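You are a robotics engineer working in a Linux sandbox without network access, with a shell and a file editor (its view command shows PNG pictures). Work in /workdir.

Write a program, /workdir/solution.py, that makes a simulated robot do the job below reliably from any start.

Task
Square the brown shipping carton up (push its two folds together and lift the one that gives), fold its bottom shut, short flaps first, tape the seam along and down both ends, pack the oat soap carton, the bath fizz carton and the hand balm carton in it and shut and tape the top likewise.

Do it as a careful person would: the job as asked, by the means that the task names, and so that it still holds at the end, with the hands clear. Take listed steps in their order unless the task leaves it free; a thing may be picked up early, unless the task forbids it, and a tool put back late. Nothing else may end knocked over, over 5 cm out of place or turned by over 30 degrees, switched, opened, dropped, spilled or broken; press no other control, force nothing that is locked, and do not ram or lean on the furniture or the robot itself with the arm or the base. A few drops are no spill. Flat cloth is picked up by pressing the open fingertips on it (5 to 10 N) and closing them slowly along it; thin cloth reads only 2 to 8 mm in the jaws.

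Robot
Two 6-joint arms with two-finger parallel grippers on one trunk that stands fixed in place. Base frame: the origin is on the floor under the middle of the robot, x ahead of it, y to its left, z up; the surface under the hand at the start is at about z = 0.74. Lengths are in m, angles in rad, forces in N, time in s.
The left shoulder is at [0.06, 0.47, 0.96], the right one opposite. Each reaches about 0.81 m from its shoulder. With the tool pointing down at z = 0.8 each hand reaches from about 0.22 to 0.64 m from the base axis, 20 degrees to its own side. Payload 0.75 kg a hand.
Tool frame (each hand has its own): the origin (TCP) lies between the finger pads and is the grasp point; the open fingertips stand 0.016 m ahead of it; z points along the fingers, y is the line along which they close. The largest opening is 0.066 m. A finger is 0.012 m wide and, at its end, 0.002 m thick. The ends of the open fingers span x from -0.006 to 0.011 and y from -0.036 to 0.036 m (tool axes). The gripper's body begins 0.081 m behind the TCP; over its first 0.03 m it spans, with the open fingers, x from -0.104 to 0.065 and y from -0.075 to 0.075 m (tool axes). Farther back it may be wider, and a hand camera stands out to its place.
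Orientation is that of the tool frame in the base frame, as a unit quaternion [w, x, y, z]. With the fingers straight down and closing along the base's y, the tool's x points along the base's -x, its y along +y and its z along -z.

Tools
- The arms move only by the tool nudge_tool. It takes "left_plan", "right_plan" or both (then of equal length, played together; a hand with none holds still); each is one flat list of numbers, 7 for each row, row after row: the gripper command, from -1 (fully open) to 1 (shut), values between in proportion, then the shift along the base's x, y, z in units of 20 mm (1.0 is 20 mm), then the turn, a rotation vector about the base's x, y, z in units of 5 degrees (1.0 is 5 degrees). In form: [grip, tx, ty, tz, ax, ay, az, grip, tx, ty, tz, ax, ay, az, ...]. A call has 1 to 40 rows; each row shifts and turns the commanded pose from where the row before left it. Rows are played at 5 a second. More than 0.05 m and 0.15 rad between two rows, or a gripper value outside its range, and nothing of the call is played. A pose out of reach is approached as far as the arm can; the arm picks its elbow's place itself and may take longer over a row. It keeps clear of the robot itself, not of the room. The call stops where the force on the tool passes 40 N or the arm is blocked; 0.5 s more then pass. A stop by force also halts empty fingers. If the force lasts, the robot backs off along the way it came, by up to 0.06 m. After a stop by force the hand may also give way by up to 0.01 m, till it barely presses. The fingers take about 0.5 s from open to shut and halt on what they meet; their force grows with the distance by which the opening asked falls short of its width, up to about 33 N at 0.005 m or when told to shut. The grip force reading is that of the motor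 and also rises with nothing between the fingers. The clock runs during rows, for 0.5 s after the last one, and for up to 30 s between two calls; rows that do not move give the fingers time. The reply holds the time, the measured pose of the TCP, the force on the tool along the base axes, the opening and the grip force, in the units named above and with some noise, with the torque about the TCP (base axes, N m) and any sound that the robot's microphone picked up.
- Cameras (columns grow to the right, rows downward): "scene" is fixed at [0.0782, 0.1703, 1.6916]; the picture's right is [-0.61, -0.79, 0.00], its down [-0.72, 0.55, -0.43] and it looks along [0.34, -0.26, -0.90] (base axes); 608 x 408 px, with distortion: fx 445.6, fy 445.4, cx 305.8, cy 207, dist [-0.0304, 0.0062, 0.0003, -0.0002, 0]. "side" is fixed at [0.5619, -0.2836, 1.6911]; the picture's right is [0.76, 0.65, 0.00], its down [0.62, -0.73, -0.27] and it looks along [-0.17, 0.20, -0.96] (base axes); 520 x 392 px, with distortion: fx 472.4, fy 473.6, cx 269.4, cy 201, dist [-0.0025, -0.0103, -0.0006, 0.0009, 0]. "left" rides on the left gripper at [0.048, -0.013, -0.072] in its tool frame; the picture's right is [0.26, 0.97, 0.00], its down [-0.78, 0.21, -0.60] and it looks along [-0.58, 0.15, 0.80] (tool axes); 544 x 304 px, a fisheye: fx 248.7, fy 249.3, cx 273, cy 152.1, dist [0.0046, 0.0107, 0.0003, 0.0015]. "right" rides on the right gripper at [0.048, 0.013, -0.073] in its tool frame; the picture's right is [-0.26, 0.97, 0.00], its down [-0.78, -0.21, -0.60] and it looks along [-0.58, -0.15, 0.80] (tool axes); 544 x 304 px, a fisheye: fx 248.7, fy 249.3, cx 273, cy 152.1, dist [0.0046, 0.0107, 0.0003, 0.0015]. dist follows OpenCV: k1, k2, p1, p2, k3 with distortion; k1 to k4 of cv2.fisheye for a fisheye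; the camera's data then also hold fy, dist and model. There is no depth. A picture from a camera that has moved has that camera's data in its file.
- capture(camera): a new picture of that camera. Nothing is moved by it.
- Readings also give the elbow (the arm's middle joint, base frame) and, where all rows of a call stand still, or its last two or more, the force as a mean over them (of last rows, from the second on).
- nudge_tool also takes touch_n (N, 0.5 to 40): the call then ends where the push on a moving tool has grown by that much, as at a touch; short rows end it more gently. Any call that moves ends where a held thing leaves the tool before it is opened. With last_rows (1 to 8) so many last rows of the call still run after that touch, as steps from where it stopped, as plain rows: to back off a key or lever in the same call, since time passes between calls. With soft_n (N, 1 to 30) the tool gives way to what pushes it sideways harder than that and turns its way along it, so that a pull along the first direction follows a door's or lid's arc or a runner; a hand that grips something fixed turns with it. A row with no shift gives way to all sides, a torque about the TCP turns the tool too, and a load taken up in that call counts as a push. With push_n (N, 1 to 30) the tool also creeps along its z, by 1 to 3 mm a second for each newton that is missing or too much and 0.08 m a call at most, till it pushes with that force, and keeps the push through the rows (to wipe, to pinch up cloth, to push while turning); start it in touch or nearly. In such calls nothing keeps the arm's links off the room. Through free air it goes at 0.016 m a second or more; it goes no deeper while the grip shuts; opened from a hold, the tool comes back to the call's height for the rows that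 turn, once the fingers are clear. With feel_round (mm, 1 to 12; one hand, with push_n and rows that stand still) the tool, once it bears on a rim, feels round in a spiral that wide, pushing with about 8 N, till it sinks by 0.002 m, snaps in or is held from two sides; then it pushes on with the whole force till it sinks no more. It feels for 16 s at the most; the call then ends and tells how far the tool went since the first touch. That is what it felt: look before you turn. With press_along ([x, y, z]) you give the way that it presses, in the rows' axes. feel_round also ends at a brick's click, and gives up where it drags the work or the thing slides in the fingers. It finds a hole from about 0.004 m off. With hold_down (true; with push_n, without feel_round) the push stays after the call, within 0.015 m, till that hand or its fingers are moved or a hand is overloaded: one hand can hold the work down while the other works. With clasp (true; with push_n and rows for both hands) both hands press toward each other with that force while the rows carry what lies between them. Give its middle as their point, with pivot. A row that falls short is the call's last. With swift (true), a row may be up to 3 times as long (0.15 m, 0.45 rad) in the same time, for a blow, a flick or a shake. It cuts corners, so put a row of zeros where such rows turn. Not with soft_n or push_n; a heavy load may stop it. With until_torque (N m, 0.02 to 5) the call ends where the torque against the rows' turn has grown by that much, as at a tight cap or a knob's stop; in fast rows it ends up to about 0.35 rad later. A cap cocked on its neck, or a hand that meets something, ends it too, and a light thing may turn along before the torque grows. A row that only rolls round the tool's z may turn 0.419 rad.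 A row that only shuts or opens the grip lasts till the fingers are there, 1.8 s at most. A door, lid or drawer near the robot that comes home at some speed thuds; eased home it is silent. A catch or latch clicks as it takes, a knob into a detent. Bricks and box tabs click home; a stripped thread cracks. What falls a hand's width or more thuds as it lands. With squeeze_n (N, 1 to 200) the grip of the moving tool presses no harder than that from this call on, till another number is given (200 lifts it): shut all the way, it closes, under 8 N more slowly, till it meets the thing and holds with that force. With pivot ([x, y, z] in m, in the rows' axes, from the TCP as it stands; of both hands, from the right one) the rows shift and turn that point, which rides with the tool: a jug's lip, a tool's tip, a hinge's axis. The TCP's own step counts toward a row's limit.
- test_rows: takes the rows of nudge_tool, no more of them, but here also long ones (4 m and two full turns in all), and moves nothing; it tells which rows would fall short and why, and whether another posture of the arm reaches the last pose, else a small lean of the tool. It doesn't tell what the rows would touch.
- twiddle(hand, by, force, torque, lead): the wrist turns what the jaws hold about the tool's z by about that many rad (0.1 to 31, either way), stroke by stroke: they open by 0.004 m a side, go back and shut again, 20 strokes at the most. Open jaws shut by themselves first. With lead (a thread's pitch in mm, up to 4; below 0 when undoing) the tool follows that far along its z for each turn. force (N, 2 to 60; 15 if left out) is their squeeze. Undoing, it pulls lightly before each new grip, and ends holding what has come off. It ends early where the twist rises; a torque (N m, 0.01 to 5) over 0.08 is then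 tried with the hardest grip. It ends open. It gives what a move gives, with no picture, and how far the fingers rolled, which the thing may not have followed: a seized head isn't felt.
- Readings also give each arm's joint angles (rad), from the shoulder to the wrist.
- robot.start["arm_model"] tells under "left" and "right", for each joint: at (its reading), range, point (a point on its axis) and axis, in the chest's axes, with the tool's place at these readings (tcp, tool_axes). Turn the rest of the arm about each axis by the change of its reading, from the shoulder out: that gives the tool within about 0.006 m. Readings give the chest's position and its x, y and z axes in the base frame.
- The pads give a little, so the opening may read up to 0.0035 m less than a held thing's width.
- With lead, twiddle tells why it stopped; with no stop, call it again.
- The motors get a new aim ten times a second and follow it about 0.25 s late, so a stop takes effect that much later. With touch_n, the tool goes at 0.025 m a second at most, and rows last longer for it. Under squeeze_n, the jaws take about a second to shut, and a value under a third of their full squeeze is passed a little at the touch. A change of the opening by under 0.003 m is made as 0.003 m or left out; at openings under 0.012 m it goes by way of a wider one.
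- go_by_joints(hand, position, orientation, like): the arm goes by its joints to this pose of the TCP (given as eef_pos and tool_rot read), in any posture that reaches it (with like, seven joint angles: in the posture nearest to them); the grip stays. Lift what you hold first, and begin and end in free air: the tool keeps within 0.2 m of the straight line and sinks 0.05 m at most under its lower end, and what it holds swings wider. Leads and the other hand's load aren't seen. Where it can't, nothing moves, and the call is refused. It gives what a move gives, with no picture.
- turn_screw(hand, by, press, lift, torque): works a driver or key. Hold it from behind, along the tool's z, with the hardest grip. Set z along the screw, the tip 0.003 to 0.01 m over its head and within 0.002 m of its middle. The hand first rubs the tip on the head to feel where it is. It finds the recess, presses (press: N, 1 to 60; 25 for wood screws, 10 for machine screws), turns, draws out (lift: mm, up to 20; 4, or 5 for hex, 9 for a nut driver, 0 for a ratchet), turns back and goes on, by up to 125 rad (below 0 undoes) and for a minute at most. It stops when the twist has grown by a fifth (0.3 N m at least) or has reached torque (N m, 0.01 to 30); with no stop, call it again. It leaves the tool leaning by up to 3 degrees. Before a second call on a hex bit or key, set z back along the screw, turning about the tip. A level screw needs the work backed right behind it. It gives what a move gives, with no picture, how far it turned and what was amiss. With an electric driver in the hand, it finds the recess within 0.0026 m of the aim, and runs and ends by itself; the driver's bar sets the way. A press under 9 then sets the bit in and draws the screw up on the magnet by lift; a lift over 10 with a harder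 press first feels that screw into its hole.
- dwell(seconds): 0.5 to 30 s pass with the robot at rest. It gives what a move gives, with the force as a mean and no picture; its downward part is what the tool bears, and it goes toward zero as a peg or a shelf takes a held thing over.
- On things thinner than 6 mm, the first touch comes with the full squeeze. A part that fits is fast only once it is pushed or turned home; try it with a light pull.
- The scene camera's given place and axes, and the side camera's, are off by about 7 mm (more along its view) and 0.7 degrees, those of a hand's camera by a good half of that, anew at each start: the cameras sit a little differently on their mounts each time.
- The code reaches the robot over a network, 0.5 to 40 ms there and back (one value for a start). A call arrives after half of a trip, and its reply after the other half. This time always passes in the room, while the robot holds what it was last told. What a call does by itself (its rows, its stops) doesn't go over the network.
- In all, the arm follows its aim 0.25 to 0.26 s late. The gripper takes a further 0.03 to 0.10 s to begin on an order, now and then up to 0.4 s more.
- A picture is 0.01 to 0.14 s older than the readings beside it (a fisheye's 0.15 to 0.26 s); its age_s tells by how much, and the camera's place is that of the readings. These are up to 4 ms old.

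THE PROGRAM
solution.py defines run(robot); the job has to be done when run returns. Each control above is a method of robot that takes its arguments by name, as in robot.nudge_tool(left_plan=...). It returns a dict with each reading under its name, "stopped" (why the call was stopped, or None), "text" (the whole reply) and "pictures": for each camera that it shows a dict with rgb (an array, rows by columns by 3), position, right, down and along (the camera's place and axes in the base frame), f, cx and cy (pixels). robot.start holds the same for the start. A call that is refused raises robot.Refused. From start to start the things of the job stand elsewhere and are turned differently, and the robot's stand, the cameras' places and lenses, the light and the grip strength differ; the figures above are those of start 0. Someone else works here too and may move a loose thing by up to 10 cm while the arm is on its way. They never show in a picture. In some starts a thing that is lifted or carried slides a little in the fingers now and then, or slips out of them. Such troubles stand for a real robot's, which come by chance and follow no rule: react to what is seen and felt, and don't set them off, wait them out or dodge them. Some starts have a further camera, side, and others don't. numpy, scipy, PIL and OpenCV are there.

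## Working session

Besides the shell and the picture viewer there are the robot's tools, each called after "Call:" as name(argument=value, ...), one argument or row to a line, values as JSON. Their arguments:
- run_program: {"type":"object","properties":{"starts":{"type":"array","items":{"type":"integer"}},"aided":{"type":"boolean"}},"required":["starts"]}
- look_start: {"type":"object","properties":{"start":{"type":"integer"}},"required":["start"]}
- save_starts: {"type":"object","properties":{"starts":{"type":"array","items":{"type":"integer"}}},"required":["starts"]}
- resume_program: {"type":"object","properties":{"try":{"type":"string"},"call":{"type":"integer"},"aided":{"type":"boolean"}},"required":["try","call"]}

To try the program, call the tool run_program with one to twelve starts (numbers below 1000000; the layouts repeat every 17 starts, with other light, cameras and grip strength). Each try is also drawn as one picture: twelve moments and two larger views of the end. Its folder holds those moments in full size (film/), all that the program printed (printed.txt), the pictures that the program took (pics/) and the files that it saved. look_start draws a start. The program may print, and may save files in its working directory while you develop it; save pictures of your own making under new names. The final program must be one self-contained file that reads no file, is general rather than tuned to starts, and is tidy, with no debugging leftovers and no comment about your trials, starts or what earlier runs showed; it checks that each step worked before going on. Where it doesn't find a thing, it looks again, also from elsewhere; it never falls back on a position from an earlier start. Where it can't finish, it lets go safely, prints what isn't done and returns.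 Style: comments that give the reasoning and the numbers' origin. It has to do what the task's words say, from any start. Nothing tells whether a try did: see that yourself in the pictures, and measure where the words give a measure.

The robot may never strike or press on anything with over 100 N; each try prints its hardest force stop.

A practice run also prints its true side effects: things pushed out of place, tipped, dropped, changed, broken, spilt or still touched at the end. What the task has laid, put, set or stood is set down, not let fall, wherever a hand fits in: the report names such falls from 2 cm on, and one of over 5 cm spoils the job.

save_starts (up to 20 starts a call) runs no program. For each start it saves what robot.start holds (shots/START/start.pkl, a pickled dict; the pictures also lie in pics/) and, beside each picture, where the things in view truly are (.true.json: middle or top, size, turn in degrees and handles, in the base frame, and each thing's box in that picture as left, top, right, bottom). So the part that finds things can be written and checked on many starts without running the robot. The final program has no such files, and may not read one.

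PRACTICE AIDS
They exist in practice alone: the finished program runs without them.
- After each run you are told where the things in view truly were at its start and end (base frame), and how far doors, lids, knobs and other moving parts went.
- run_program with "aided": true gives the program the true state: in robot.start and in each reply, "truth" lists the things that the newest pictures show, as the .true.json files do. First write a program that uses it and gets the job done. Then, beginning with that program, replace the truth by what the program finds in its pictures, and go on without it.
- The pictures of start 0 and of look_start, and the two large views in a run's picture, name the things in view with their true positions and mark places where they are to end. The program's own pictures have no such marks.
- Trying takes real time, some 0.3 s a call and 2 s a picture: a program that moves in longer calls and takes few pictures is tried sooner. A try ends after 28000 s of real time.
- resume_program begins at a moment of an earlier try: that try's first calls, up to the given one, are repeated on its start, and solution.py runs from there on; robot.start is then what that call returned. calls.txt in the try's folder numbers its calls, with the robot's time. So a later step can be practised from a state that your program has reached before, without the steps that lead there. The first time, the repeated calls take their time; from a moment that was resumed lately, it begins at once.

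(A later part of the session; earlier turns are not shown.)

```bash
cd /workdir && cp solution.py dev/solution_091.py && ls runs/091_start123 && ls runs/091_start123/pics | wc -l && cat dev/hooks.py && cat dev/ld.py && cat sf
```

```text
calls.txt
film
film.png
pics
printed.txt
solution.py
442
"""dev only: logging, saved views, marks"""
import prog,pickle,time,os,traceback,sys
from prog import *
np.set_printoptions(precision=4,suppress=True,linewidth=200)
S=dict(n=0,truth={},fresh=set(),t=0,views=0)
LOG=open('log.txt','a')
def log(*a): print(*a,file=LOG); LOG.flush()
def f(v,n=0): return '['+' '.join(f'{a:.{n}f}' for a in np.atleast_1d(v))+']'
def state(a): return f"{a.name[0]}{f(a.tip,3)} e{f(-a.miss[:3]*1e3)}{f(turn_of(a.frame.R@a.aim.R.T)/DEG)} F{f(a.force)} w{a.gap*1e3:.0f}"
def who():
    fr=sys._getframe(2)
    while fr.f_code.co_name in('move','_split','call','travel','follow','roll_to','trim','grip','park','__init__','<lambda>','<genexpr>','<listcomp>') and fr.f_back: fr=fr.f_back
    return f'{fr.f_code.co_name}:{fr.f_lineno}'
def carton():
    o=[]
    for k,t in sorted(S['truth'].items()):
        if k not in S['fresh']: continue
        if k=='C': o.append(f"C{t['centre']} y{t['yaw']:.0f} t{t['tilt']:.0f}")
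        elif not k.startswith('C') and ('gun' in k or S.get('goods')) and 'board' not in k: o.append(f"{k[:4]}{t['centre']} y{t.get('yaw',0):.0f} t{t.get('tilt',0):.0f}")
        elif k.startswith('C ') and 'now' in t: o.append(k.split()[1][:1]+k.split()[2][0].upper()+f"{t['now']:.0f}")
    return ' '.join(o)
_call=Rig.call
def call(s,control,**k):
    w=who()
    try: r=_call(s,control,**k)
    except Trouble as e: log('REFUSED',w,e); raise
    S['n']+=1; S['t']=r.get('time',S['t']); S['fresh']=set()
    for t in r.get('truth') or []: n=t['name'].replace('brown shipping carton','C').strip(); S['truth'][n]=t; S['fresh'].add(n)
    arms=[a for a in s.arms if a.name+'_plan' in k or k.get('hand')==a.name]
    extra=[l for l in r['text'].split('\n') if not l.startswith(('left_','right_','chest','time','left joints','right joints','stop'))] if control!='capture' else [carton()]
    log(f"#{S['n']} {control[:2]} {w} t{S['t']:.0f}",' | '.join(state(a) for a in arms),r.get('stopped') or '',*extra)
    if control=='nudge_tool' and S.get('watch') and any(w.startswith(x) for x in S['watch']):
        p=_call(s,'capture',camera='scene'); S['n']+=1; cv2.imwrite(f"s{S['n']:04d}.png",p['pictures']['scene']['rgb'][...,::-1]); S['fresh']=set()
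        for t in p.get('truth') or []: n=t['name'].replace('brown shipping carton','C').strip(); S['truth'][n]=t; S['fresh'].add(n)
        T=truth_site(S['truth'],s.carton.posture); M=s.carton.mouth; R=s.right; g=S['truth'].get('red tape gun')
        log(f"      {S['n']} C",f(s.carton.frame.local(T.p)[:2]*1e3),f"{wrapped(T.yaw-M.yaw,np.pi)/DEG:.0f} t{S['truth']['C']['tilt']:.0f}",*[x for x in carton().split() if x[:2] in ('lW','bT','fT','lT','rT')],'R',f(M.local(R.frame(*R.contact))*1e3),f(R.force@M.R),'L',f(M.local(s.left.tip)*1e3),f(s.left.force@M.R),
            *(['gun err',f((g['centre']-(R.frame@gun_grip(*s.hanging))(-.1448,.0503,0))@M.R*1e3),f((g['handles'][0]-(R.frame@gun_grip(*s.hanging))(-.238,.033,0))@M.R*1e3)] if R.held is not None and g else []))
    return r
Rig.call=call
Rig.__getstate__=lambda s:{k:v for k,v in s.__dict__.items() if k!='robot'}
_init=View.__init__
def init(s,rig,arm,*a,**k):
    _init(s,rig,arm,*a,**k); s.truth={n:S['truth'][n] for n in S['fresh']}; s.n=S['n']; s.lag=(arm.q-arm.wanted,arm.slack.copy()); s.miss=arm.tip-arm.aim.tip
    pickle.dump(s,open(f"v{S['n']:04d}_{arm.name}.pkl",'wb'))
View.__init__=init
def peek(rig,cam='scene'):
    r=rig.call('capture',camera=cam); cv2.imwrite(f"s{S['n']:04d}.png",r['pictures'][cam]['rgb'][...,::-1])
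def mark(name,obj): log(f"MARK {name} call {S['n']}"); pickle.dump((obj,{k:v for k,v in S.items() if k in('n','truth','fresh','t')}),open(f'mark_{name}.pk','wb'))
def unmark(path):
    obj,s=pickle.load(open(path,'rb')); S.update(s); return obj
import glob,contextlib
def resume(robot,run,name):
    """the mark of that run whose joint readings match robot.start"""
    best=None
    for p in glob.glob(f'/workdir/runs/{run}*/mark_{name}.pk'):
        c,s=pickle.load(open(p,'rb'))
        d=sum(np.abs(np.delete(robot.start[a.name+'_joint angles'],2)-a.angles).sum() for a in c.arms)
        if best is None or d<best[0]: best=(d,c,s,p)
    d,c,s,p=best; S.update(s); c.robot=robot; log('resume',p,round(d,4)); assert d<.05
    c.things['platform']=Rig(robot).things['platform']
    return modern(c)
def modern(c):
    if hasattr(c,'arms') and not hasattr(c,'strips'): c.strips=Counter()
    for a in getattr(c,'arms',()):
        a.load=a.load or NO_LOAD; a.accepted=a.aim,a.wanted,a.ordered,a.slack
    return c
@contextlib.contextmanager
def guard(cell):
    try: yield
    except Trouble as e: log('TROUBLE',e); print('TROUBLE',e)
_fc=prog.find_carton
def truth_site(T,posture):
    t=T.get('C')
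    if not t: return None
    F=on_table(*t['centre'][:2],t['yaw']*DEG)
    return F if posture in('flat','lying') else F@Frame((.077 if posture=='bottom up' else -.077)*Y,np.eye(3))
def find_carton(views,expected,*a,**k):
    t=time.time(); r=_fc(views,expected,*a,**k); c=r[0]; T=truth_site(S['truth'],c.posture)
    log(f"   find {c.posture} n{len(views)} {a} found {r[1]:.2f} at {f(c.frame.p[:2]*1e3)} {c.frame.yaw/DEG:.1f} off {f(expected.frame.local(c.frame.p)[:2]*1e3)} {wrapped(c.frame.yaw-expected.frame.yaw)/DEG:.1f}",f"truth {f(T.local(c.frame.p)[:2]*1e3)} {wrapped(c.frame.yaw-T.yaw,np.pi)/DEG:.1f}" if T else '',f'h{r[2]*1e3:.1f} skew {c.skew/DEG:.1f} flaps {f(c.flaps/DEG)} {time.time()-t:.1f}s'); return r
prog.find_carton=find_carton
_fit=prog.fit_carton
def fit_carton(views,guess,spread):
    r=_fit(views,guess,spread); c=r[0]
    if spread<.005:
        T=truth_site(S['truth'],c.posture)
        log(f"   confirm {c.posture} found {r[1]:.2f} off {f(guess.frame.local(c.frame.p)[:2]*1e3,1)} {wrapped(c.frame.yaw-guess.frame.yaw)/DEG:.1f}",f"truth {f(T.local(c.frame.p)[:2]*1e3)} {wrapped(c.frame.yaw-T.yaw,np.pi)/DEG:.1f}" if T else '')
    return r
prog.fit_carton=fit_carton
_hg=prog.hold_gun
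def hold_gun(cell):
    try: return _hg(cell)
    finally: log('   grip',f(np.r_[cell.hanging[0],np.array(cell.hanging[1:])*1e3],1))
prog.hold_gun=hold_gun

_st=prog.still_there
def still_there(view,frame,shape,name):
    try: r=_st(view,frame,shape,name)
    except Trouble:
        n,fd,_=fit(lambda *n:(frame@Frame(vec(*n[:3]),Rz(n[3]))).world(shape),np.zeros(4),(.003,.003,.001,DEG),tones([view]),(12,8,5,3)); log('   NOT there',name,f(n*1e3,1),round(fd,2)); raise
    t=S['truth'].get(name); log('   there',name[:4],f(frame.local(r.p)*1e3,1),f"{wrapped(r.yaw-frame.yaw)/DEG:.1f}",*(['truth',f((r.p-t['centre'])*1e3),f"{wrapped(r.yaw-t['yaw']*DEG,np.pi)/DEG:.1f}"] if t else [])); return r
prog.still_there=still_there
T0=time.time()
def _print(*a): log('PRINT',*a); print(f"[#{S['n']} t{S['t']:.0f}]",*a)
def attempt(what,step,cell):
    name=getattr(step,'__name__','pack'); log('STEP',what,name,f'wall {time.time()-T0:.0f}s')
    if S.get('stop') and S['stop'](what,name,cell): mark('stop',cell); raise SystemExit
    try: step(cell); ok=True
    except Trouble as e: _print(f'Trouble while {what}: {e}'); ok=False; S['troubles']=S.get('troubles',0)+1
    except Exception: log(traceback.format_exc()); print(traceback.format_exc()[-400:]); mark('bug',cell); raise SystemExit
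    peek(cell); mark(f"{S['n']}",cell)
    if S.get('troubles',0)>S.get('patience',4): raise SystemExit
    return ok
prog.attempt=attempt
def go(robot,cell=None,first=None,**k):
    """the job, from the start or from a mark; first = a step to do before"""
    S['troubles']=0; S.update(k); prog.print=_print
    def once(r,C=prog.Cell): prog.Cell=C; return cell
    try:
        if first and not attempt('first',first,cell): attempt('first',recover,cell)
        if cell: prog.Cell=once
        prog.run(robot)
    except SystemExit: print('stopped at',S['n'])
    print(f"calls {S['n']} t {S['t']:.0f} wall {time.time()-T0:.0f}")
for _n in ('tuck','fold','fetch_gun','run_tape'):
    def _w(cell,_f=getattr(prog,_n),_n=_n): _f(cell); log('DID',_n); mark(f"{S['n']}",cell)
    setattr(prog,_n,_w)
_sm=Stance.move
def _split(s,ways,**k):
    n=max(len(listed(w)) for w in ways.values())
    if not S.get('split') or n<2 or not any(sys._getframe(i).f_code.co_name in S['split'] for i in (2,3)): return _sm(s,ways,**k)
    for i in range(n): _sm(s,{a:listed(w)[i] for a,w in ways.items()},**{**k,'rest':k.get('rest',1) if i==n-1 else 0})
Stance.move=_split
import sys,os; sys.path.insert(0,'/workdir/dev'); os.makedirs('/tmp/dry',exist_ok=True); os.chdir('/tmp/dry')
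from hooks import *
import glob
def rundirs(r): return sorted(glob.glob(f'/workdir/runs/{r}*'))
def last(): return sorted(glob.glob('/workdir/runs/*'),key=os.path.getmtime)[-1]
def load(d,name='survey'): return modern(pickle.load(open(f'{d}/mark_{name}.pk','rb'))[0])
def views_of(d,lo=0,hi=9999): return [pickle.load(open(p,'rb')) for p in sorted(glob.glob(d+'/v0*.pkl')) if lo<=int(p.split('/')[-1][1:5])<=hi]
def truth_of(views): return {k:t for v in views for k,t in v.truth.items()}
def sheet(ims,cols,scale=1,name='/workdir/v/m.png'):
    ims=[cv2.resize(i,None,fx=scale,fy=scale,interpolation=cv2.INTER_AREA if scale<1 else cv2.INTER_CUBIC) for i in ims]
    H=max(i.shape[0] for i in ims);W=max(i.shape[1] for i in ims)
    ims=[cv2.copyMakeBorder(i,0,H-i.shape[0],0,W-i.shape[1],0) for i in ims]
    while len(ims)%cols: ims.append(np.zeros_like(ims[0]))
    cv2.imwrite(name,np.vstack([np.hstack(ims[i:i+cols]) for i in range(0,len(ims),cols)]))
def bgr(v,label=None):
    im=v.rgb[...,::-1].copy()
    if label is not None: cv2.putText(im,str(label),(4,16),0,.55,(0,255,255),1)
    return im
def survey_data():
    for d in rundirs('042')+rundirs('043'):
        rig,views,P=load(d)
        for v in views: v.develop()
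        yield d.split('start')[-1],rig,views,P,truth_of(views)
def fr(t): return Frame(vec(*t['centre']),Rz(t['yaw']*DEG))
def draw(v,shape,scale=1.5,im=None,col=(0,0,255),behind=()):
    if im is None: im=cv2.resize(v.rgb[...,::-1],None,fx=scale,fy=scale,interpolation=cv2.INTER_CUBIC)
    P=points_on(shape,*stations(shape,.005))[0]
    P=P[~hidden(v.eye.p,P,np.array([*shape,*behind]))&(v.eye.local(P)[:,2]>.02)]
    for u in v.pixels(P): cv2.circle(im,tuple(int(round(c*16)) for c in (u+.5)*scale-.5),12,col,-1,cv2.LINE_AA,4)
    return im
def why(cell,needs,site):
    o=[]
    for n_,way in enumerate(needs.ways):
        arm=way.arm; e,style,b=cell.judge(way,site); aims=[a.within(site,*style) for a in way.aims]
        room,b=arm.best_bend(aims); q=np.array([arm.solve(a.tip,a.R,b) for a in aims])-arm.errors[:6]
        m=np.minimum(q-LOWEST,HIGHEST-q); m[:,4]=np.minimum(m[:,4],abs(q[:,4])); k,j=np.unravel_index(m.argmin(),m.shape)
        w=[(room/10/DEG,f'{arm.name[0]}{n_}.{k}q{j+1}')]
        for k,a in enumerate(aims):
            P=arm.shape(arm.solve(a.tip,a.R,b),a.gap,way.held,bare=.03)
            if way.load[1]: w.append((arm.reserve(arm.solve(a.tip,a.R,b),way.load)/.8,f'r{n_}.{k}-stall'))
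            w+=[(clearance(P,B)/.015,f'{arm.name[0]}{n_}.{k}-{n[:5]}') for n,B in cell.things.items() if n not in way.touches]
        o.append(min(w))
    o+=[(clearance(site.world(needs.swept),B)/.015,f'C-{n[:5]}') for n,B in cell.things.items() if n not in ('carton','table')]
    return ' '.join(f'{n}:{e:.1f}' for e,n in sorted(o)[:3] if e<1) or 'ok'
def fs(F): return f'({F.p[0]*1e3:.0f} {F.p[1]*1e3:.0f} {F.yaw/DEG:.0f})'
def plan_view(cell,extra=(),name='/workdir/v/m.png',ret=False):
    im=np.full((600,900,3),255,np.uint8); px=lambda p:(int(350-p[1]*700),int(600-p[0]*700))
    for n,B in cell.things.items():
        if n=='table': continue
        for b in B:
            for p in b.skin(.01):
                if p[2]>.735: cv2.circle(im,px(p),0,(0,0,0) if p[2]<.77 else(190,190,190),-1)
    for P,col in extra:
        for p in P: cv2.circle(im,px(p),1,col,-1)
    if ret: return im
    cv2.imwrite(name,im)
#!/bin/bash
# sf run_startN lo hi: compact log without travel and looks
awk -v lo=$2 -v hi=$3 '/^#/{n=substr($1,2)+0} n>=lo&&n<=hi' /workdir/runs/$1/log.txt | grep -v " go \|nu init\|ca init\|nu look\|nu stand_by\|nu follow\|^MARK" | sed "s/the commanded pose.*//; s/ red .*//; s/ flaps \[0 0 0 0\].*//; s/\[-0 /[0 /g; s/ -0\([] ]\)/ 0\1/g; s/0\.\([0-9][0-9][0-9]\)/\1/g; ${G:-s/ \(bath\|cart\|hand\|oat \)\[.*//}" | cut -c1-${W:-150}
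```

View /workdir/runs/091_start123/film.png

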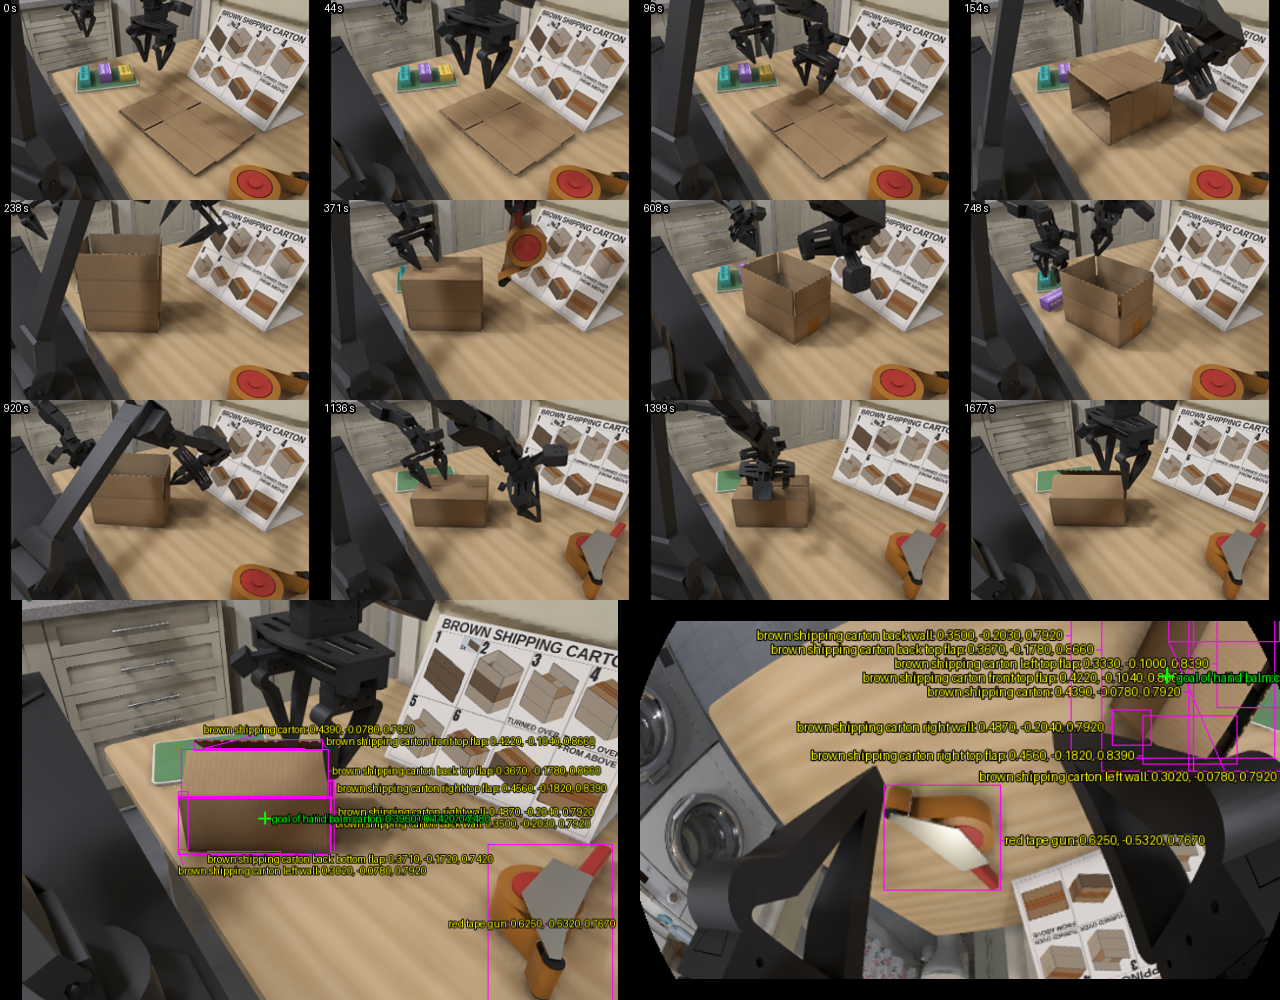

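View /workdir/runs/091_start124/film.png

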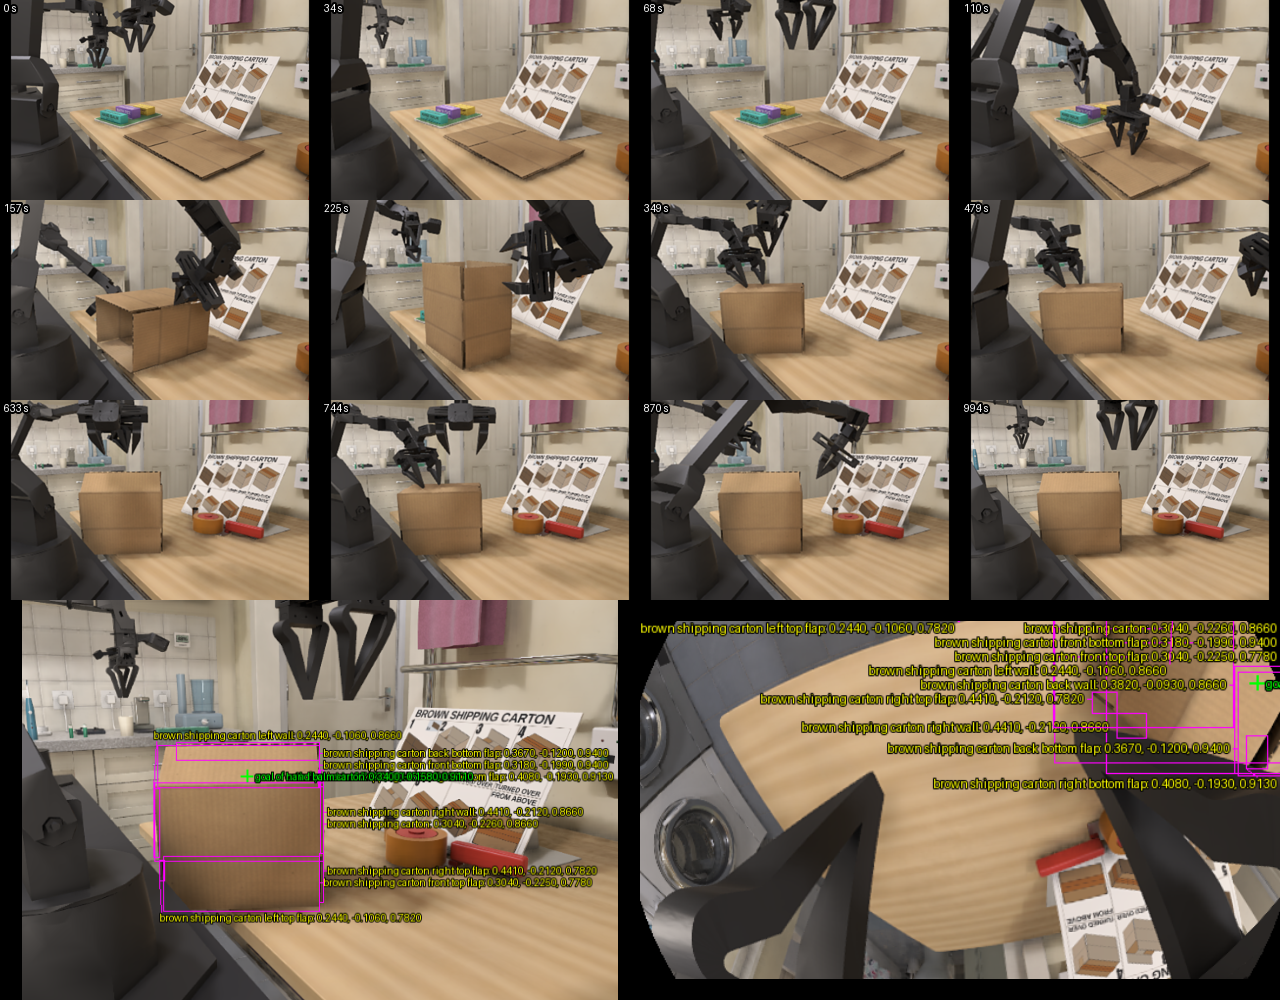

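```bash
cd /workdir && cat src/66_taping.py
```

```text
# ======================================================================================
# The tape gun. Gripped at the front of its handle, it swings down between the pads until
# the handle meets the hand's bracket. So it stands upright under a slanting hand.
# ======================================================================================

def gun_grip(droop, along=0.0, across=0.0, deeper=0.0):
    """The gun's frame in the tool's axes, by its droop in degrees and its shift in the fingers."""
    R = Ry(-droop * DEG) @ Rx(np.pi)
    return Frame(-R @ vec(along - 0.185, HANDLE[1] + across, -0.017 - deeper), R)


FLAT, DROOP = 3, 49  # degrees: as the gun is picked up, and at the stop
HANGING = gun_grip(DROOP)
GUN_POINTS = np.vstack([*(block.skin() for block in gun_blocks(BASE)[1:]), ROLL_RIMS[:, 0]])


def drawing_in(arm, tip):
    """From far out, the shoulder cannot lift the gun straight up. This step brings it within 0.39 m."""
    back = (arm.shoulder - tip) * (1, 1, 0)
    return unit(back) * np.clip(length(back) - 0.39, 0, 0.16)


def at_the_gun(cell, site, hanging=(DROOP,)):
    """The way in the lying gun's frame, from above down to the grip. On the last part of it the
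    gun's nose rests on the table and the gun turns in the fingers."""
    def aim(tilt, droop, up=0.0):
        hand = Frame(up * Z, Ry(tilt * DEG)) @ gun_grip(droop, *hanging[1:]).inverse()
        return Aim(hand.p, hand.R)

    turning = [aim(tilt, FLAT + (hanging[0] - FLAT) * (tilt / 28) ** 1.5, 0.0001 * tilt) for tilt in (28, 21, 14, 7, 0)]
    inward = drawing_in(cell.right, site(*turning[-1].tip)) @ site.R
    return Way(cell.right, [aim(28, hanging[0], 0.06).shifted(inward), *turning], (0, 6, -6, 12, -12), touches=("tape gun",))


def spot_gun(cell):
    near, views = cell.things["tape gun"][0].frame.p, []
    target = near
    for reach in 0.21, 0.3, 0.4, 0.5:
        for _ in range(2):
            views += cell.look(cell.right, target, 0.2 + 0.4 * reach, views)
        gun = find_gun(views, near, reach, GUN_RESTS)
        if gun:
            return cell.note_gun(on_table(*gun.p[:2], gun.yaw, GUN_HEIGHT) if gun.R[2, 2] > 0.5 else gun)
        red = patches(painted(views, "red"), near, reach + 0.1, TABLE + 0.045)
        target = red[0].mean(0) if red else near
    raise Trouble("cannot find the tape gun")


def tip_over(cell):
    """The gun has fallen and stands on edge. It topples onto its plate once the roll's top has gone 35 mm."""
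    aims = [Aim(vec(0, v, z), slanted(-90, 30)) for v, z in ((0.05, 0.17), (0.05, 0.093), (-0.035, 0.093), (-0.025, 0.17))]
    way = Way(cell.right, aims, (*SWIVELS, -45, 45, -70, 70), EITHER_WAY, ("tape gun",))
    stance = Stance(cell, on_table(*cell.gun(*ROLL)[:2], cell.gun.yaw), way)
    stance.move({cell.right: aims[1:]}, step=0.006)
    spot_gun(cell)


def tail_grip(droop, spin):
    """The gun's frame in the tool's axes when it is pinched 37 mm from its tail. It hangs at a
    droop of 90 degrees, and lies on its back at 180."""
    R = Rz(spin * DEG) @ Ry(-droop * DEG) @ Rx(np.pi)
    return Frame(-R @ vec(-0.255, HANDLE[1], 0) - 0.013 * Z, R)


def laying_down(cell, spin):
    """The way, in the lying gun's frame, that stands the hanging gun on its nose and lowers its tail.
    The slanting hand holds it some 25 degrees off plumb, so that it folds the right way."""
    nose = vec(0.008, 0, -GUN_HEIGHT)

    def aim(tilt, up=0.0):
        gun = Frame(nose + up * Z, Ry(tilt * DEG)) @ Frame(-nose, np.eye(3))
        hand = gun @ tail_grip(1.6 * tilt, spin).inverse()
        return Aim(hand.p, hand.R)

    return Way(cell.right, [aim(64, 0.05), aim(64, 0.01), *(aim(tilt) for tilt in (56, 44, 30, 15, 0))],
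               touches=("tape gun",), load=(np.zeros(3), GUN_WEIGHT))


def lay_down(cell, way, site):
    right, stance = cell.right, Stance(cell, site, way)
    stance.move({right: way.aims[1:4]}, step=0.008, rest=0)
    right.load = NO_LOAD
    stance.move({right: way.aims[4:]}, step=0.008, rest=2)
    right.forget_held()
    cell.note_gun(site)
    cell.grip(right, 0.05)
    cell.move({right: right.aim.shifted(0.09 * Z)}, step=0.012)


def turn_over(cell):
    """The gun has fallen on its back, or lies so that it cannot be gripped for work. Lift it by
    its tail until it hangs, and lay it down on its plate near where it belongs."""
    right, choices = cell.right, []
    for spin, slant in itertools.product(EITHER_WAY, (0, 20, -20, 35, -35)):
        hand, plumb = (cell.gun @ tail_grip(180 * (cell.gun.R[2, 2] < 0) + angle, spin).inverse() for angle in (slant, 0))
        pinch, near = Aim(hand.p, hand.R, 0.05), Aim(hand.p + drawing_in(right, hand.p), plumb.R)
        way = Way(right, [pinch.shifted(0.07 * Z), pinch, near.shifted(0.06 * Z), near.shifted(0.3 * Z)], touches=("tape gun",))
        choices.append((min(1, cell.judge(way, BASE)[0]) - abs(slant) / 100, way, spin))
    _, lifting, spin = max(choices, key=lambda choice: choice[0])
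    laying, sites = laying_down(cell, spin), []
    for scatter in np.linspace(0, 1, 200):
        x, y, yaw = scatter * cell.random.normal(size=3) * (0.06, 0.08, 30 * DEG)
        site = cell.home @ Frame(vec(x, y, 0), np.eye(3)) @ Frame(GUN_MIDDLE, Rz(yaw)) @ Frame(-GUN_MIDDLE, np.eye(3))
        room = clearance(site.world(GUN_POINTS), cell.blocks("tape gun", "table")) / 0.04
        sites.append((min(room, 0.8, *(cell.judge(way, site)[0] for way in (laying, at_the_gun(cell, site)))) - length(vec(x, y)), site))
    ease, site = max(sites, key=lambda choice: choice[0])
    if ease < -0.1:
        raise Trouble("there is no place to lay the tape gun down")
    stance = Stance(cell, BASE, lifting)
    stance.move({right: lifting.aims[1].shifted(0.03 * Z)}, rest=2)
    cell.trim(right)
    stance.move({right: lifting.aims[1]}, step=0.005, rest=2, touch_n=A_TOUCH)
    take_gun(cell, tail_grip(90, spin), partial(lay_down, cell, laying, site))
    stance.move({right: lifting.aims[2:]}, step=0.01, rest=5)
    cell.grip(right, 0, squeeze_n=200)
    right.load = laying.load
    lay_down(cell, laying, site)
    spot_gun(cell)


def take_gun(cell, grip, put_back):
    """Shut the fingers on the handle. Half the full squeeze lets the gun's own weight turn it into `grip`."""
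    right = cell.right
    cell.trim(right)
    cell.grip(right, 0, squeeze_n=16)
    if not 0.015 < right.gap < 0.028:
        raise Trouble("the fingers missed the tape gun's handle")
    del cell.things["tape gun"]
    right.cargo, right.held, right.put_back = "tape gun", grip.world(GUN_POINTS), put_back


def hold_gun(cell):
    """See how the gun sits in the hand, and from now on aim with its roller."""
    right, view = cell.right, View(cell, cell.right)
    shape, images = np.vstack([GUN_SHAPE, ROLL_RIMS]), tones([view])
    # First as it usually settles; then as if it had slid along the pads or partly out of them.
    guesses = [(48 + 450 * out, along, 0.002, 0.002 - out) for out in (0, 0.007, 0.013) for along in (0.003, -0.006, 0.012)]
    numbers, found, _ = max((fit(lambda *n: (view.hand @ gun_grip(*n)).world(shape), guess, (2, 0.005, 0.001, 0.004), images, (12, 8, 5, 3))
                             for guess in guesses), key=lambda result: result[1])
    cell.hanging = numbers if found > 0.33 else guesses[0]
    grip = gun_grip(*cell.hanging)
    right.contact, right.load, right.held = grip.p, (grip(*GUN_MIDDLE), GUN_WEIGHT), grip.world(GUN_POINTS)
    if found <= 0.33 or abs(numbers[0] - DROOP) > 10 or length(numbers[1:]) > 0.018:
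        raise Trouble("the tape gun does not sit well in the hand")
    return grip


def fetch_gun(cell):
    right = cell.right
    spot_gun(cell)
    if abs(cell.gun.R[2, 2]) < 0.5:
        tip_over(cell)
    if cell.home and cell.judge(at_the_gun(cell, cell.gun), cell.gun)[0] <= 0.05:
        turn_over(cell)
    way = at_the_gun(cell, cell.gun)
    grasp = way.aims[-1].but(gap=0.05)
    stance = Stance(cell, cell.gun, replace(way, aims=[grasp.shifted(0.09 * Z), *way.aims[::-1]]))
    still_there(View(cell, right), cell.gun, GUN_SHAPE, "tape gun")
    stance.move({right: grasp.shifted(0.04 * Z)}, rest=2)
    cell.trim(right)
    stance.move({right: grasp}, step=0.005, rest=2, touch_n=A_TOUCH)
    take_gun(cell, HANGING, partial(return_gun, cell))
    cell.home, cell.hanging = cell.home or cell.gun, (DROOP,)
    stance.move({right: way.aims[::-1]}, step=0.008, rest=5)
    cell.grip(right, 0, squeeze_n=200)
    hold_gun(cell)


def return_gun(cell):
    """Lay the gun down where it belongs, and see that it lies there."""
    right, way = cell.right, at_the_gun(cell, cell.home, cell.hanging)
    _, style, bend = cell.judge(way, cell.home)
    aims = [aim.within(cell.home, *style) for aim in way.aims]
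    cell.travel({cell.left: parked(cell.left), right: (aims[0], bend)})
    cell.trim(right, tries=1)
    cell.move({right: aims[1:3]}, step=0.008, rest=0)
    right.contact, right.load = np.zeros(3), NO_LOAD
    cell.move({right: aims[3:]}, step=0.006, rest=2)
    cell.trim(right, only=Z)
    right.forget_held()
    cell.note_gun(cell.home)
    cell.grip(right, 0.05)
    cell.move({right: right.aim.shifted(0.09 * Z)}, step=0.012)
    spot_gun(cell)
    # Half of the 5 cm and 30 degrees that count as out of place, since the gun is used twice.
    if length(cell.gun(*GUN_MIDDLE) - cell.home(*GUN_MIDDLE)) < 0.024 and abs(wrapped(cell.gun.yaw - cell.home.yaw)) < 14 * DEG:
        cell.home = None


def tidy_gun(cell):
    fetch_gun(cell)
    return_gun(cell)


def roller_at(u, z, lean=0.0, push=(0, 0), grip=HANGING):
    """The aim that has the roller there, over the seam. The gun leans (degrees) toward -u."""
    hand = Frame(vec(u, 0, z), Ry((90 - lean) * DEG) @ Rx(90 * DEG)) @ grip.inverse()
    return Aim(hand.p, hand.R, 0.0, vec(push[0], 0, push[1]))


# On the far wall the gun leans so far that the roll clears the carton's edge, and the blade
# the tape. They meet at a lean of about 48 degrees, or 54 if the gun gives in the fingers.
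LEANING = 60


def taping(cell):
    stages = ((0.17, -0.03, 0), (0.145, -0.05, 0), (0.126, 0.016, 0), (0, 0.016, 0), (-0.1, 0.016, 0), (-0.1, 0.016, 25),
              (-0.1, 0.016, LEANING), (-0.13, -0.05, LEANING), (-0.145, -0.055, 40), (-0.145, 0.03, 30))
    return Way(cell.right, [roller_at(*stage) for stage in stages],
               held=HANGING.world(GUN_POINTS), load=(HANGING(*GUN_MIDDLE), GUN_WEIGHT))


def run_tape(cell):
    """Roll the tape up one end wall, along the seam and down the other end wall, and cut it.

    It sticks only where the roller has pressed it with some 5 N; more than that from the side
    pries the jaws open. The left hand weighs the carton down against this force.
    """
    left, right = cell.arms
    stance = Stance(cell, cell.carton.mouth, taping(cell))
    stance.styles[left] = 0, 0
    grip, wall, top = hold_gun(cell), END + ROLLER, CARD / 2 + ROLLER
    pressed = wall - 0.011  # where the roller reads when it presses, as the gun gives in the fingers
    # Under load the gun can only swing away from its stop, toward -v. More than 15 mm beside
    # the seam the tape tears off, so each further strip is aimed a little differently.
    aside = (0.004, 0.011, 0.004, 0.016, -0.003)[cell.strips[cell.carton.posture] % 5] * Y
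    cell.strips[cell.carton.posture] += 1

    def lead(arm, aims, onward=(), bearing=None, step=0.005):
        # A lag is made up for in the `onward` directions alone: tape does not wind back, and a
        # slack loop gets under the blade. Until it is cut, the tape ties the gun to the carton.
        # So the stroke goes on after a hitch, and the pictures tell afterwards how it came out.
        try:
            stance.move({arm: aims}, step=step, turn=(2.5 if arm is right else 5) * DEG, rest=2)
            for direction in onward:
                if arm.miss[:3] @ stance.site.R @ direction > 0.003:
                    cell.trim(arm, tries=1, only=stance.site.R @ direction)
            if bearing is not None:
                cell.bear(arm, stance.site.R @ bearing, tries=2 if bearing is Z else 1)
        except Trouble as trouble:
            if right.held is None:
                raise
            print(f"While taping: {trouble}")
            return False
        return True

    def roll_to(*stages, **options):
        return lead(right, [roller_at(*stage, grip=grip).shifted(aside) for stage in stages], **options)

    stance.move({right: roller_at(wall + 0.02, -0.052, grip=grip).shifted(aside), left: ASTRIDE.but(push=-20 * Z)}, step=0.005, rest=2)
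    cell.trim(right)
    cell.sounds, unloaded = "", right.bias
    roll_to((wall, -0.052), (pressed, -0.048, 0, (-4.8, 0)), bearing=X)
    roll_to((pressed, -0.04, 0, (-4.8, 2)), (pressed, -0.003, 0, (-4.5, 2)), onward=[Z])
    # A roller that presses on a corner jumps off it to either side, so corners are taken lightly.
    # If it still slips back down the wall, it comes down farther in.
    for inset in 0.02, 0.035, 0.05:
        roll_to((wall, top + 0.004, 0, (-2, 2)), onward=[Z])
        right.bias = np.r_[unloaded[:2], right.bias[2:]]  # what the wall took must not carry it too far in
        roll_to((END - inset, top + 0.004, 0, (-1, 0)), onward=[-X, X])
        lead(left, ASTRIDE.but(push=-13 * Z))
        if roll_to((END - inset, top, 0, (-1, -8)), bearing=Z):
            break
    roll_to((0.045, top, 0, (-2, -8)), onward=[-X], bearing=Z)
    if "rip" not in cell.sounds:
        raise Trouble("the tape was not heard to unwind")

    # These 60 mm of tape keep the flaps down, so the left hand can let the gun pass. It has to be
    # back before the roller nears the far end, where the tape's pull would tip the carton.
    lead(left, [ASTRIDE, ASTRIDE.shifted(0.04 * Z)], step=0.01)
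    left.bias = np.zeros(6)
    lead(left, ASIDE, step=0.015)
    roll_to((-0.047, top, 0, (-2, -8)), onward=[-X], bearing=Z)
    lead(left, [PINNING.shifted(0.01 * Z), PINNING, PINNING.but(push=-12 * Z)], bearing=Z, step=0.008)
    roll_to((-0.086, top, 0, (-2, -8)), *((-0.088, top, lean, (0, -7)) for lean in np.linspace(10, LEANING, 6)), bearing=Z)
    roll_to((0.009 - END, top, LEANING, (-1, -7)), onward=[-X])
    z = np.clip(stance.site.local(right.frame(*grip.p))[2], -0.02, top - 0.003)  # lower if it has jumped off
    roll_to((-wall - 0.002, z, LEANING, (-1, 0)), onward=[-X])
    lead(left, PINNING.but(push=-20 * Z))
    z = min(z, -0.002)
    roll_to((-wall - 0.002, z, LEANING, (0, -1)), onward=[-Z])
    roll_to((-pressed, z, LEANING, (4.3, -1)), bearing=X, step=0.002)
    roll_to((-pressed, -0.041, LEANING, (4.3, -2)), onward=[-Z])

    # Raising the handle brings the blade down on the taut tape. Any lower on the wall, the
    # roll would meet the carton's edge first; in case it still does, the second try is higher.
    cell.sounds = ""
    for z, lean in itertools.product((-0.043, -0.031), range(53, 28, -3)):
        roll_to((-pressed, z, lean, (3.5, -2)))
        if "snap" in cell.sounds:
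            break
    roll_to((-wall, z, lean), (-0.145, -0.055, min(lean, 43)), (-0.145, 0.06, 30), step=0.012)
    lead(left, [PINNING, PINNING.shifted(0.05 * Z)], step=0.01)
    if "snap" not in cell.sounds:
        raise Trouble("the tape was not heard to be cut")


def tape_holds(cell):
    """Whether stuck tape covers the seam and goes down both end walls."""
    mouth, views = cell.carton.mouth, []
    for cone in 0.35, 0.6, 0.6:  # glare can bleach it from one side
        for arm in cell.arms:
            views += cell.look(arm, mouth(arm.side * 0.07, 0, 0), 0.25, views, mouth.R @ vec(arm.side, 0, 1.1), cone)
        if tape_seen(views, mouth).all():
            return True
    print("The tape does not cover the seam and both ends.")
    return False
```

```bash
cd /workdir && cat src/55_cell.py; head -c 600 runs/091_start123/calls.txt
```

```text
# ======================================================================================
# Knowing where the things are, and choosing where to work
# ======================================================================================

@dataclass(frozen=True)
class Way:
    """The aims that a hand will pass, in the frame of its work. It may take any style among
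    the `swivels` and `spins` (see `Aim.within`), and come close to the things it `touches`."""

    arm: Arm
    aims: list
    swivels: tuple = (0,)
    spins: tuple = (0,)
    touches: tuple = ("carton",)
    held: np.ndarray = None  # what it will then carry, as in `Arm`
    load: tuple = NO_LOAD


@dataclass(frozen=True)
class Needs:
    """What a step needs of the carton's site: ways for the hands, and room for `swept` points.
    The search for a site begins at the `usual` one, which follows from the arms' reach."""

    ways: list
    swept: np.ndarray
    usual: Frame = None


class Cell(Rig):
    """The rig, together with what it knows of the things."""

    def __init__(self, robot):
        super().__init__(robot)
        self.carton = self.gun = None
        self.home = None     # where the gun belongs, from when it is picked up until it is back
        self.hanging = None  # how the gun sits in the right hand (see `gun_grip`)
        self.strips = Counter()  # how many strips of tape were begun, by the carton's posture
        self.sealed, self.packed = [], []  # the postures in which tape was seen to hold; the goods inside

    def note_carton(self, carton):
        self.carton, self.things["carton"] = carton, carton.blocks()

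    def note_gun(self, frame):
        self.gun, self.things["tape gun"] = frame, gun_blocks(frame)

    def judge(self, way, site, enough=1.0, floor=-np.inf):
        """The best style for a way at a site: its ease, the style, and the wrist's bend.

        An ease of 1 means 10 degrees short of every joint's end, 15 mm clear of all things, and
        0.8 N m to spare. The search ends at `enough`, and spends no time on what is under `floor`.
        """
        arm, blocks, best = way.arm, self.blocks(*way.touches), (floor, None, None)
        for style in itertools.product(way.swivels, way.spins):
            aims = [aim.within(site, *style) for aim in way.aims]
            room, bend = arm.best_bend(aims)
            ease = room / (10 * DEG)
            for aim in aims:
                if ease > best[0]:
                    q = arm.solve(aim.tip, aim.R, bend)
                    ease = min(ease, clearance(arm.shape(q, aim.gap, way.held, bare=0.03), blocks) / 0.015,
                               arm.reserve(q, way.load) / 0.8 if way.load[1] else ease)
            if ease > best[0]:
                best = ease, style, bend
            if ease >= enough:
                break
        return best

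    def ease(self, needs, site, floor=-np.inf):
        """The least ease among the ways and the swept room of `needs`, up to 1."""
        least = min(1, clearance(site.world(needs.swept), self.blocks("table", "carton")) / 0.015)
        for way in needs.ways:
            if least > floor:
                least = min(least, self.judge(way, site, least, floor)[0])
        return least

    def look(self, arm, target, distance=0.34, unlike=(), side=Z, cone=1.2):
        """A picture of `target` from a free place near the hand, but away from earlier views.

        The place lies toward `side`, give or take `cone` as much sideways. A hand that holds
        something down stays where it is.
        """
        if arm.busy:
            return [View(self, arm)]

        def cost(aim):
            eye = Frame(aim.tip, aim.R)(*MOUNT[arm.name].p)
            novelty = min([0.15] + [length(eye - view.eye.p) for view in unlike])
            return np.abs(arm.solve(aim.tip, aim.R) - arm.q) @ SWING - 8 * novelty

        neighbour = self.other(arm).cloud()
        gap = WIDEST if arm.held is None else arm.aim.gap
        aims = [looking(arm, target + distance * unit(side + cone * self.random.uniform(-1, 1, 3) * (1, 1, 0)), target,
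                        self.random.uniform(-100, 100)).but(gap=gap) for _ in range(400)]
        for aim in sorted(aims, key=cost):
            q = arm.solve(aim.tip, aim.R)
            if arm.comfortable(q):
                points, sight = arm.shape(q, gap, arm.held), np.linspace(aim.tip, target, 8)
                if clearance(points, self.blocks()) > 0.04 and neighbour.query([*points, *sight])[0].min() > 0.05:
                    route = self.route(arm, aim, 1, attempts=40)
                    if route:
                        self.follow(arm, route, gap)
                        return [View(self, arm)]
        return []


def identify(cell, views, points):
    """Find every thing in the calibrated views, and level the calibration on their heights."""
    carton, found, height = find_carton(views, Carton(on_table(0.4, -0.15, -90 * DEG)), 0.22, 66 * DEG)
    goods = {name: find_good(views, name, vec(0.45, 0.1), 0.4, TABLE + BOARD[2]) for name in GOODS}
    gun = find_gun(views, vec(0.45, -0.5), 0.4)
    missing = [name for name, thing in {"flat carton": found > 0.55, "tape gun": gun, **goods}.items() if not thing]
    if missing:
        raise Trouble("cannot find the " + " and the ".join(missing))
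    level = np.mean([height, gun.p[2] - TABLE - GUN_HEIGHT]
                    + [good.frame.p[2] - good.half[2] - TABLE - BOARD[2] for good in goods.values()])
    for arm in cell.arms:
        arm.errors[14] -= level
        arm.aim = arm.aim.shifted(-level * Z)
    for view in views:
        view.place()
    cell.note_carton(carton)
    cell.note_gun(on_table(*gun.p[:2], gun.yaw, GUN_HEIGHT))
    cell.things.update({name: [good] for name, good in goods.items()})
    cell.things["board"] = [find_board(views, goods.values())]
    cell.things["leaflet"] = [find_leaflet(points - level * Z, cell.random)]


def take_stock(cell):
    """Calibrate the arms and find the things; what is missed is looked for from other places."""
    # Until they are found: room for low things anywhere, and for tall ones at the back.
    cell.things["unknown"] = [Block((0.15, -0.8, 0.7), (1, 0.6, 0.86)), Block((0.55, -0.6, 0.7), (1, 0.2, 1.01))]
    cell.park(*cell.arms)
    views = survey(cell, scatter=0.03 if cell.left.errors.any() else 0.0)
    identify(cell, views, calibrate(cell, views))
    del cell.things["unknown"]


def bottom_confirmed(cell, carton, views):
    """Whether tape shows where this carton would have its bottom. If need be, views of its ends are added."""
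    for arm in cell.arms:
        if tape_seen(views, carton.bottom).sum() < 3:
            views += cell.look(arm, carton.bottom(arm.side * END, 0, -0.02), 0.28, views, carton.frame.R @ vec(arm.side, 0, 1), 0.5)
    return tape_seen(views, carton.bottom).sum() >= 3


def locate(cell, *expected):
    """Find the carton, in one of the expected states, with both hands' cameras from ever more places."""
    # Once the bottom is shut, the outlines do not tell it from the top; its tape does.
    views, by_tape = [], cell.sealed and len({state.posture for state in expected}) > 1
    for reach in 0.06, 0.12, 0.2:
        for arm in cell.arms:
            views += cell.look(arm, expected[0].outline().mean(0), unlike=views)
        if len(views) > 2 or len(expected) == 1:
            for carton, found, _ in sorted((find_carton(views, state, reach) for state in expected), key=lambda result: -result[1]):
                if found > 0.55 and (not by_tape or bottom_confirmed(cell, carton, views)):
                    return cell.note_carton(carton)
    raise Trouble("cannot find the carton")


def apart(first, second):
    """About how far a carton's ends move between two frames."""
    return length(first.p - second.p) + HALF_LENGTH * abs(wrapped(first.yaw - second.yaw))


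def between(first, second, part):
    return on_table(*(first.p + part * (second.p - first.p))[:2], first.yaw + part * wrapped(second.yaw - first.yaw))


class Stance:
    """Hands that have gone to the first aims of their ways, and now work in the site's frame."""

    def __init__(self, cell, site, *ways):
        self.cell, self.site, self.styles, self.swept, goals = cell, site, {}, [], {}
        for way in ways:
            ease, style, bend = cell.judge(way, site, enough=1.2)
            if ease <= 0:
                raise Trouble("the hands have no room there")
            aims = [aim.within(site, *style) for aim in way.aims]
            self.styles[way.arm], goals[way.arm] = style, (aims[0], bend)
            self.swept += [way.arm.shape(way.arm.solve(aim.tip, aim.R, bend), aim.gap, way.held) for aim in aims]
        cell.travel({**self.hindrances(), **goals})

    def hindrances(self):
        """Where to send a free hand that has no part in the work but is in its way."""
        return {arm: parked(arm) for arm in self.cell.arms if arm not in self.styles and not arm.busy
                and arm.cloud().query(np.vstack(self.swept), distance_upper_bound=0.06)[0].min() < 0.05}

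    def move(self, ways, **options):
        return self.cell.move({arm: [aim.within(self.site, *self.styles[arm]) for aim in listed(way)]
                               for arm, way in ways.items()}, **options)

    def tip(self, arm):
        return self.site.local(arm.tip)


def stand_by(cell, *ways):
    """Take a stance at the carton and look once more: someone may have moved it meanwhile.

    From so near, the views can confirm its place, but are too narrow to find a new one.
    """
    stance = Stance(cell, cell.carton.frame, *ways)
    views = [View(cell, arm) for arm in stance.styles if arm.held is None]
    views = views or cell.look(cell.left, cell.carton.outline().mean(0), 0.38)
    cell.travel(stance.hindrances())
    carton, found, *_ = fit_carton(views, cell.carton, 0.003)
    if found > 0.42 and apart(stance.site, carton.frame) < 0.007:
        if len(views) > 1:
            cell.note_carton(carton)
            stance.site = carton.frame
        return stance
    locate(cell, cell.carton)
    if apart(stance.site, cell.carton.frame) > 0.015:
        raise Trouble("the carton was not where it had been seen")
    return Stance(cell, cell.carton.frame, *ways)


def still_there(view, frame, shape, name):
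    """A thing's frame, refined by a last view from near by; trouble if it has been moved."""
    def frame_at(*numbers):
        return frame @ Frame(vec(*numbers[:3]), Rz(numbers[3]))

    numbers, found, _ = fit(lambda *n: frame_at(*n).world(shape), np.zeros(4), (0.003, 0.003, 0.001, DEG), tones([view]), (12, 8, 5, 3))
    if found < 0.4 or length(numbers[:3]) > 0.007:
        raise Trouble(f"the {name} was not where it had been seen")
    return frame_at(*numbers)
1 1.3 s go_by_joints
2 2.5 s go_by_joints
3 3.8 s go_by_joints
4 4.5 s go_by_joints
5 5.9 s go_by_joints
6 7.3 s go_by_joints
7 8.4 s nudge_tool
8 8.4 s capture
9 9.8 s go_by_joints
10 11.0 s nudge_tool
11 11.0 s capture
12 13.3 s go_by_joints
13 14.4 s nudge_tool
14 14.4 s capture
15 15.7 s go_by_joints
16 16.8 s nudge_tool
17 16.8 s capture
18 18.5 s go_by_joints
19 20.1 s go_by_joints
20 21.2 s nudge_tool
21 21.2 s capture
22 22.6 s go_by_joints
23 23.7 s nudge_tool
24 23.7 s capture
25 25.8 s go_by_joints
26 26.9 s nudge_tool
27 26.9 s capture
28 28.2 s go_by_joints
29 29.4 s go_by_joints
```

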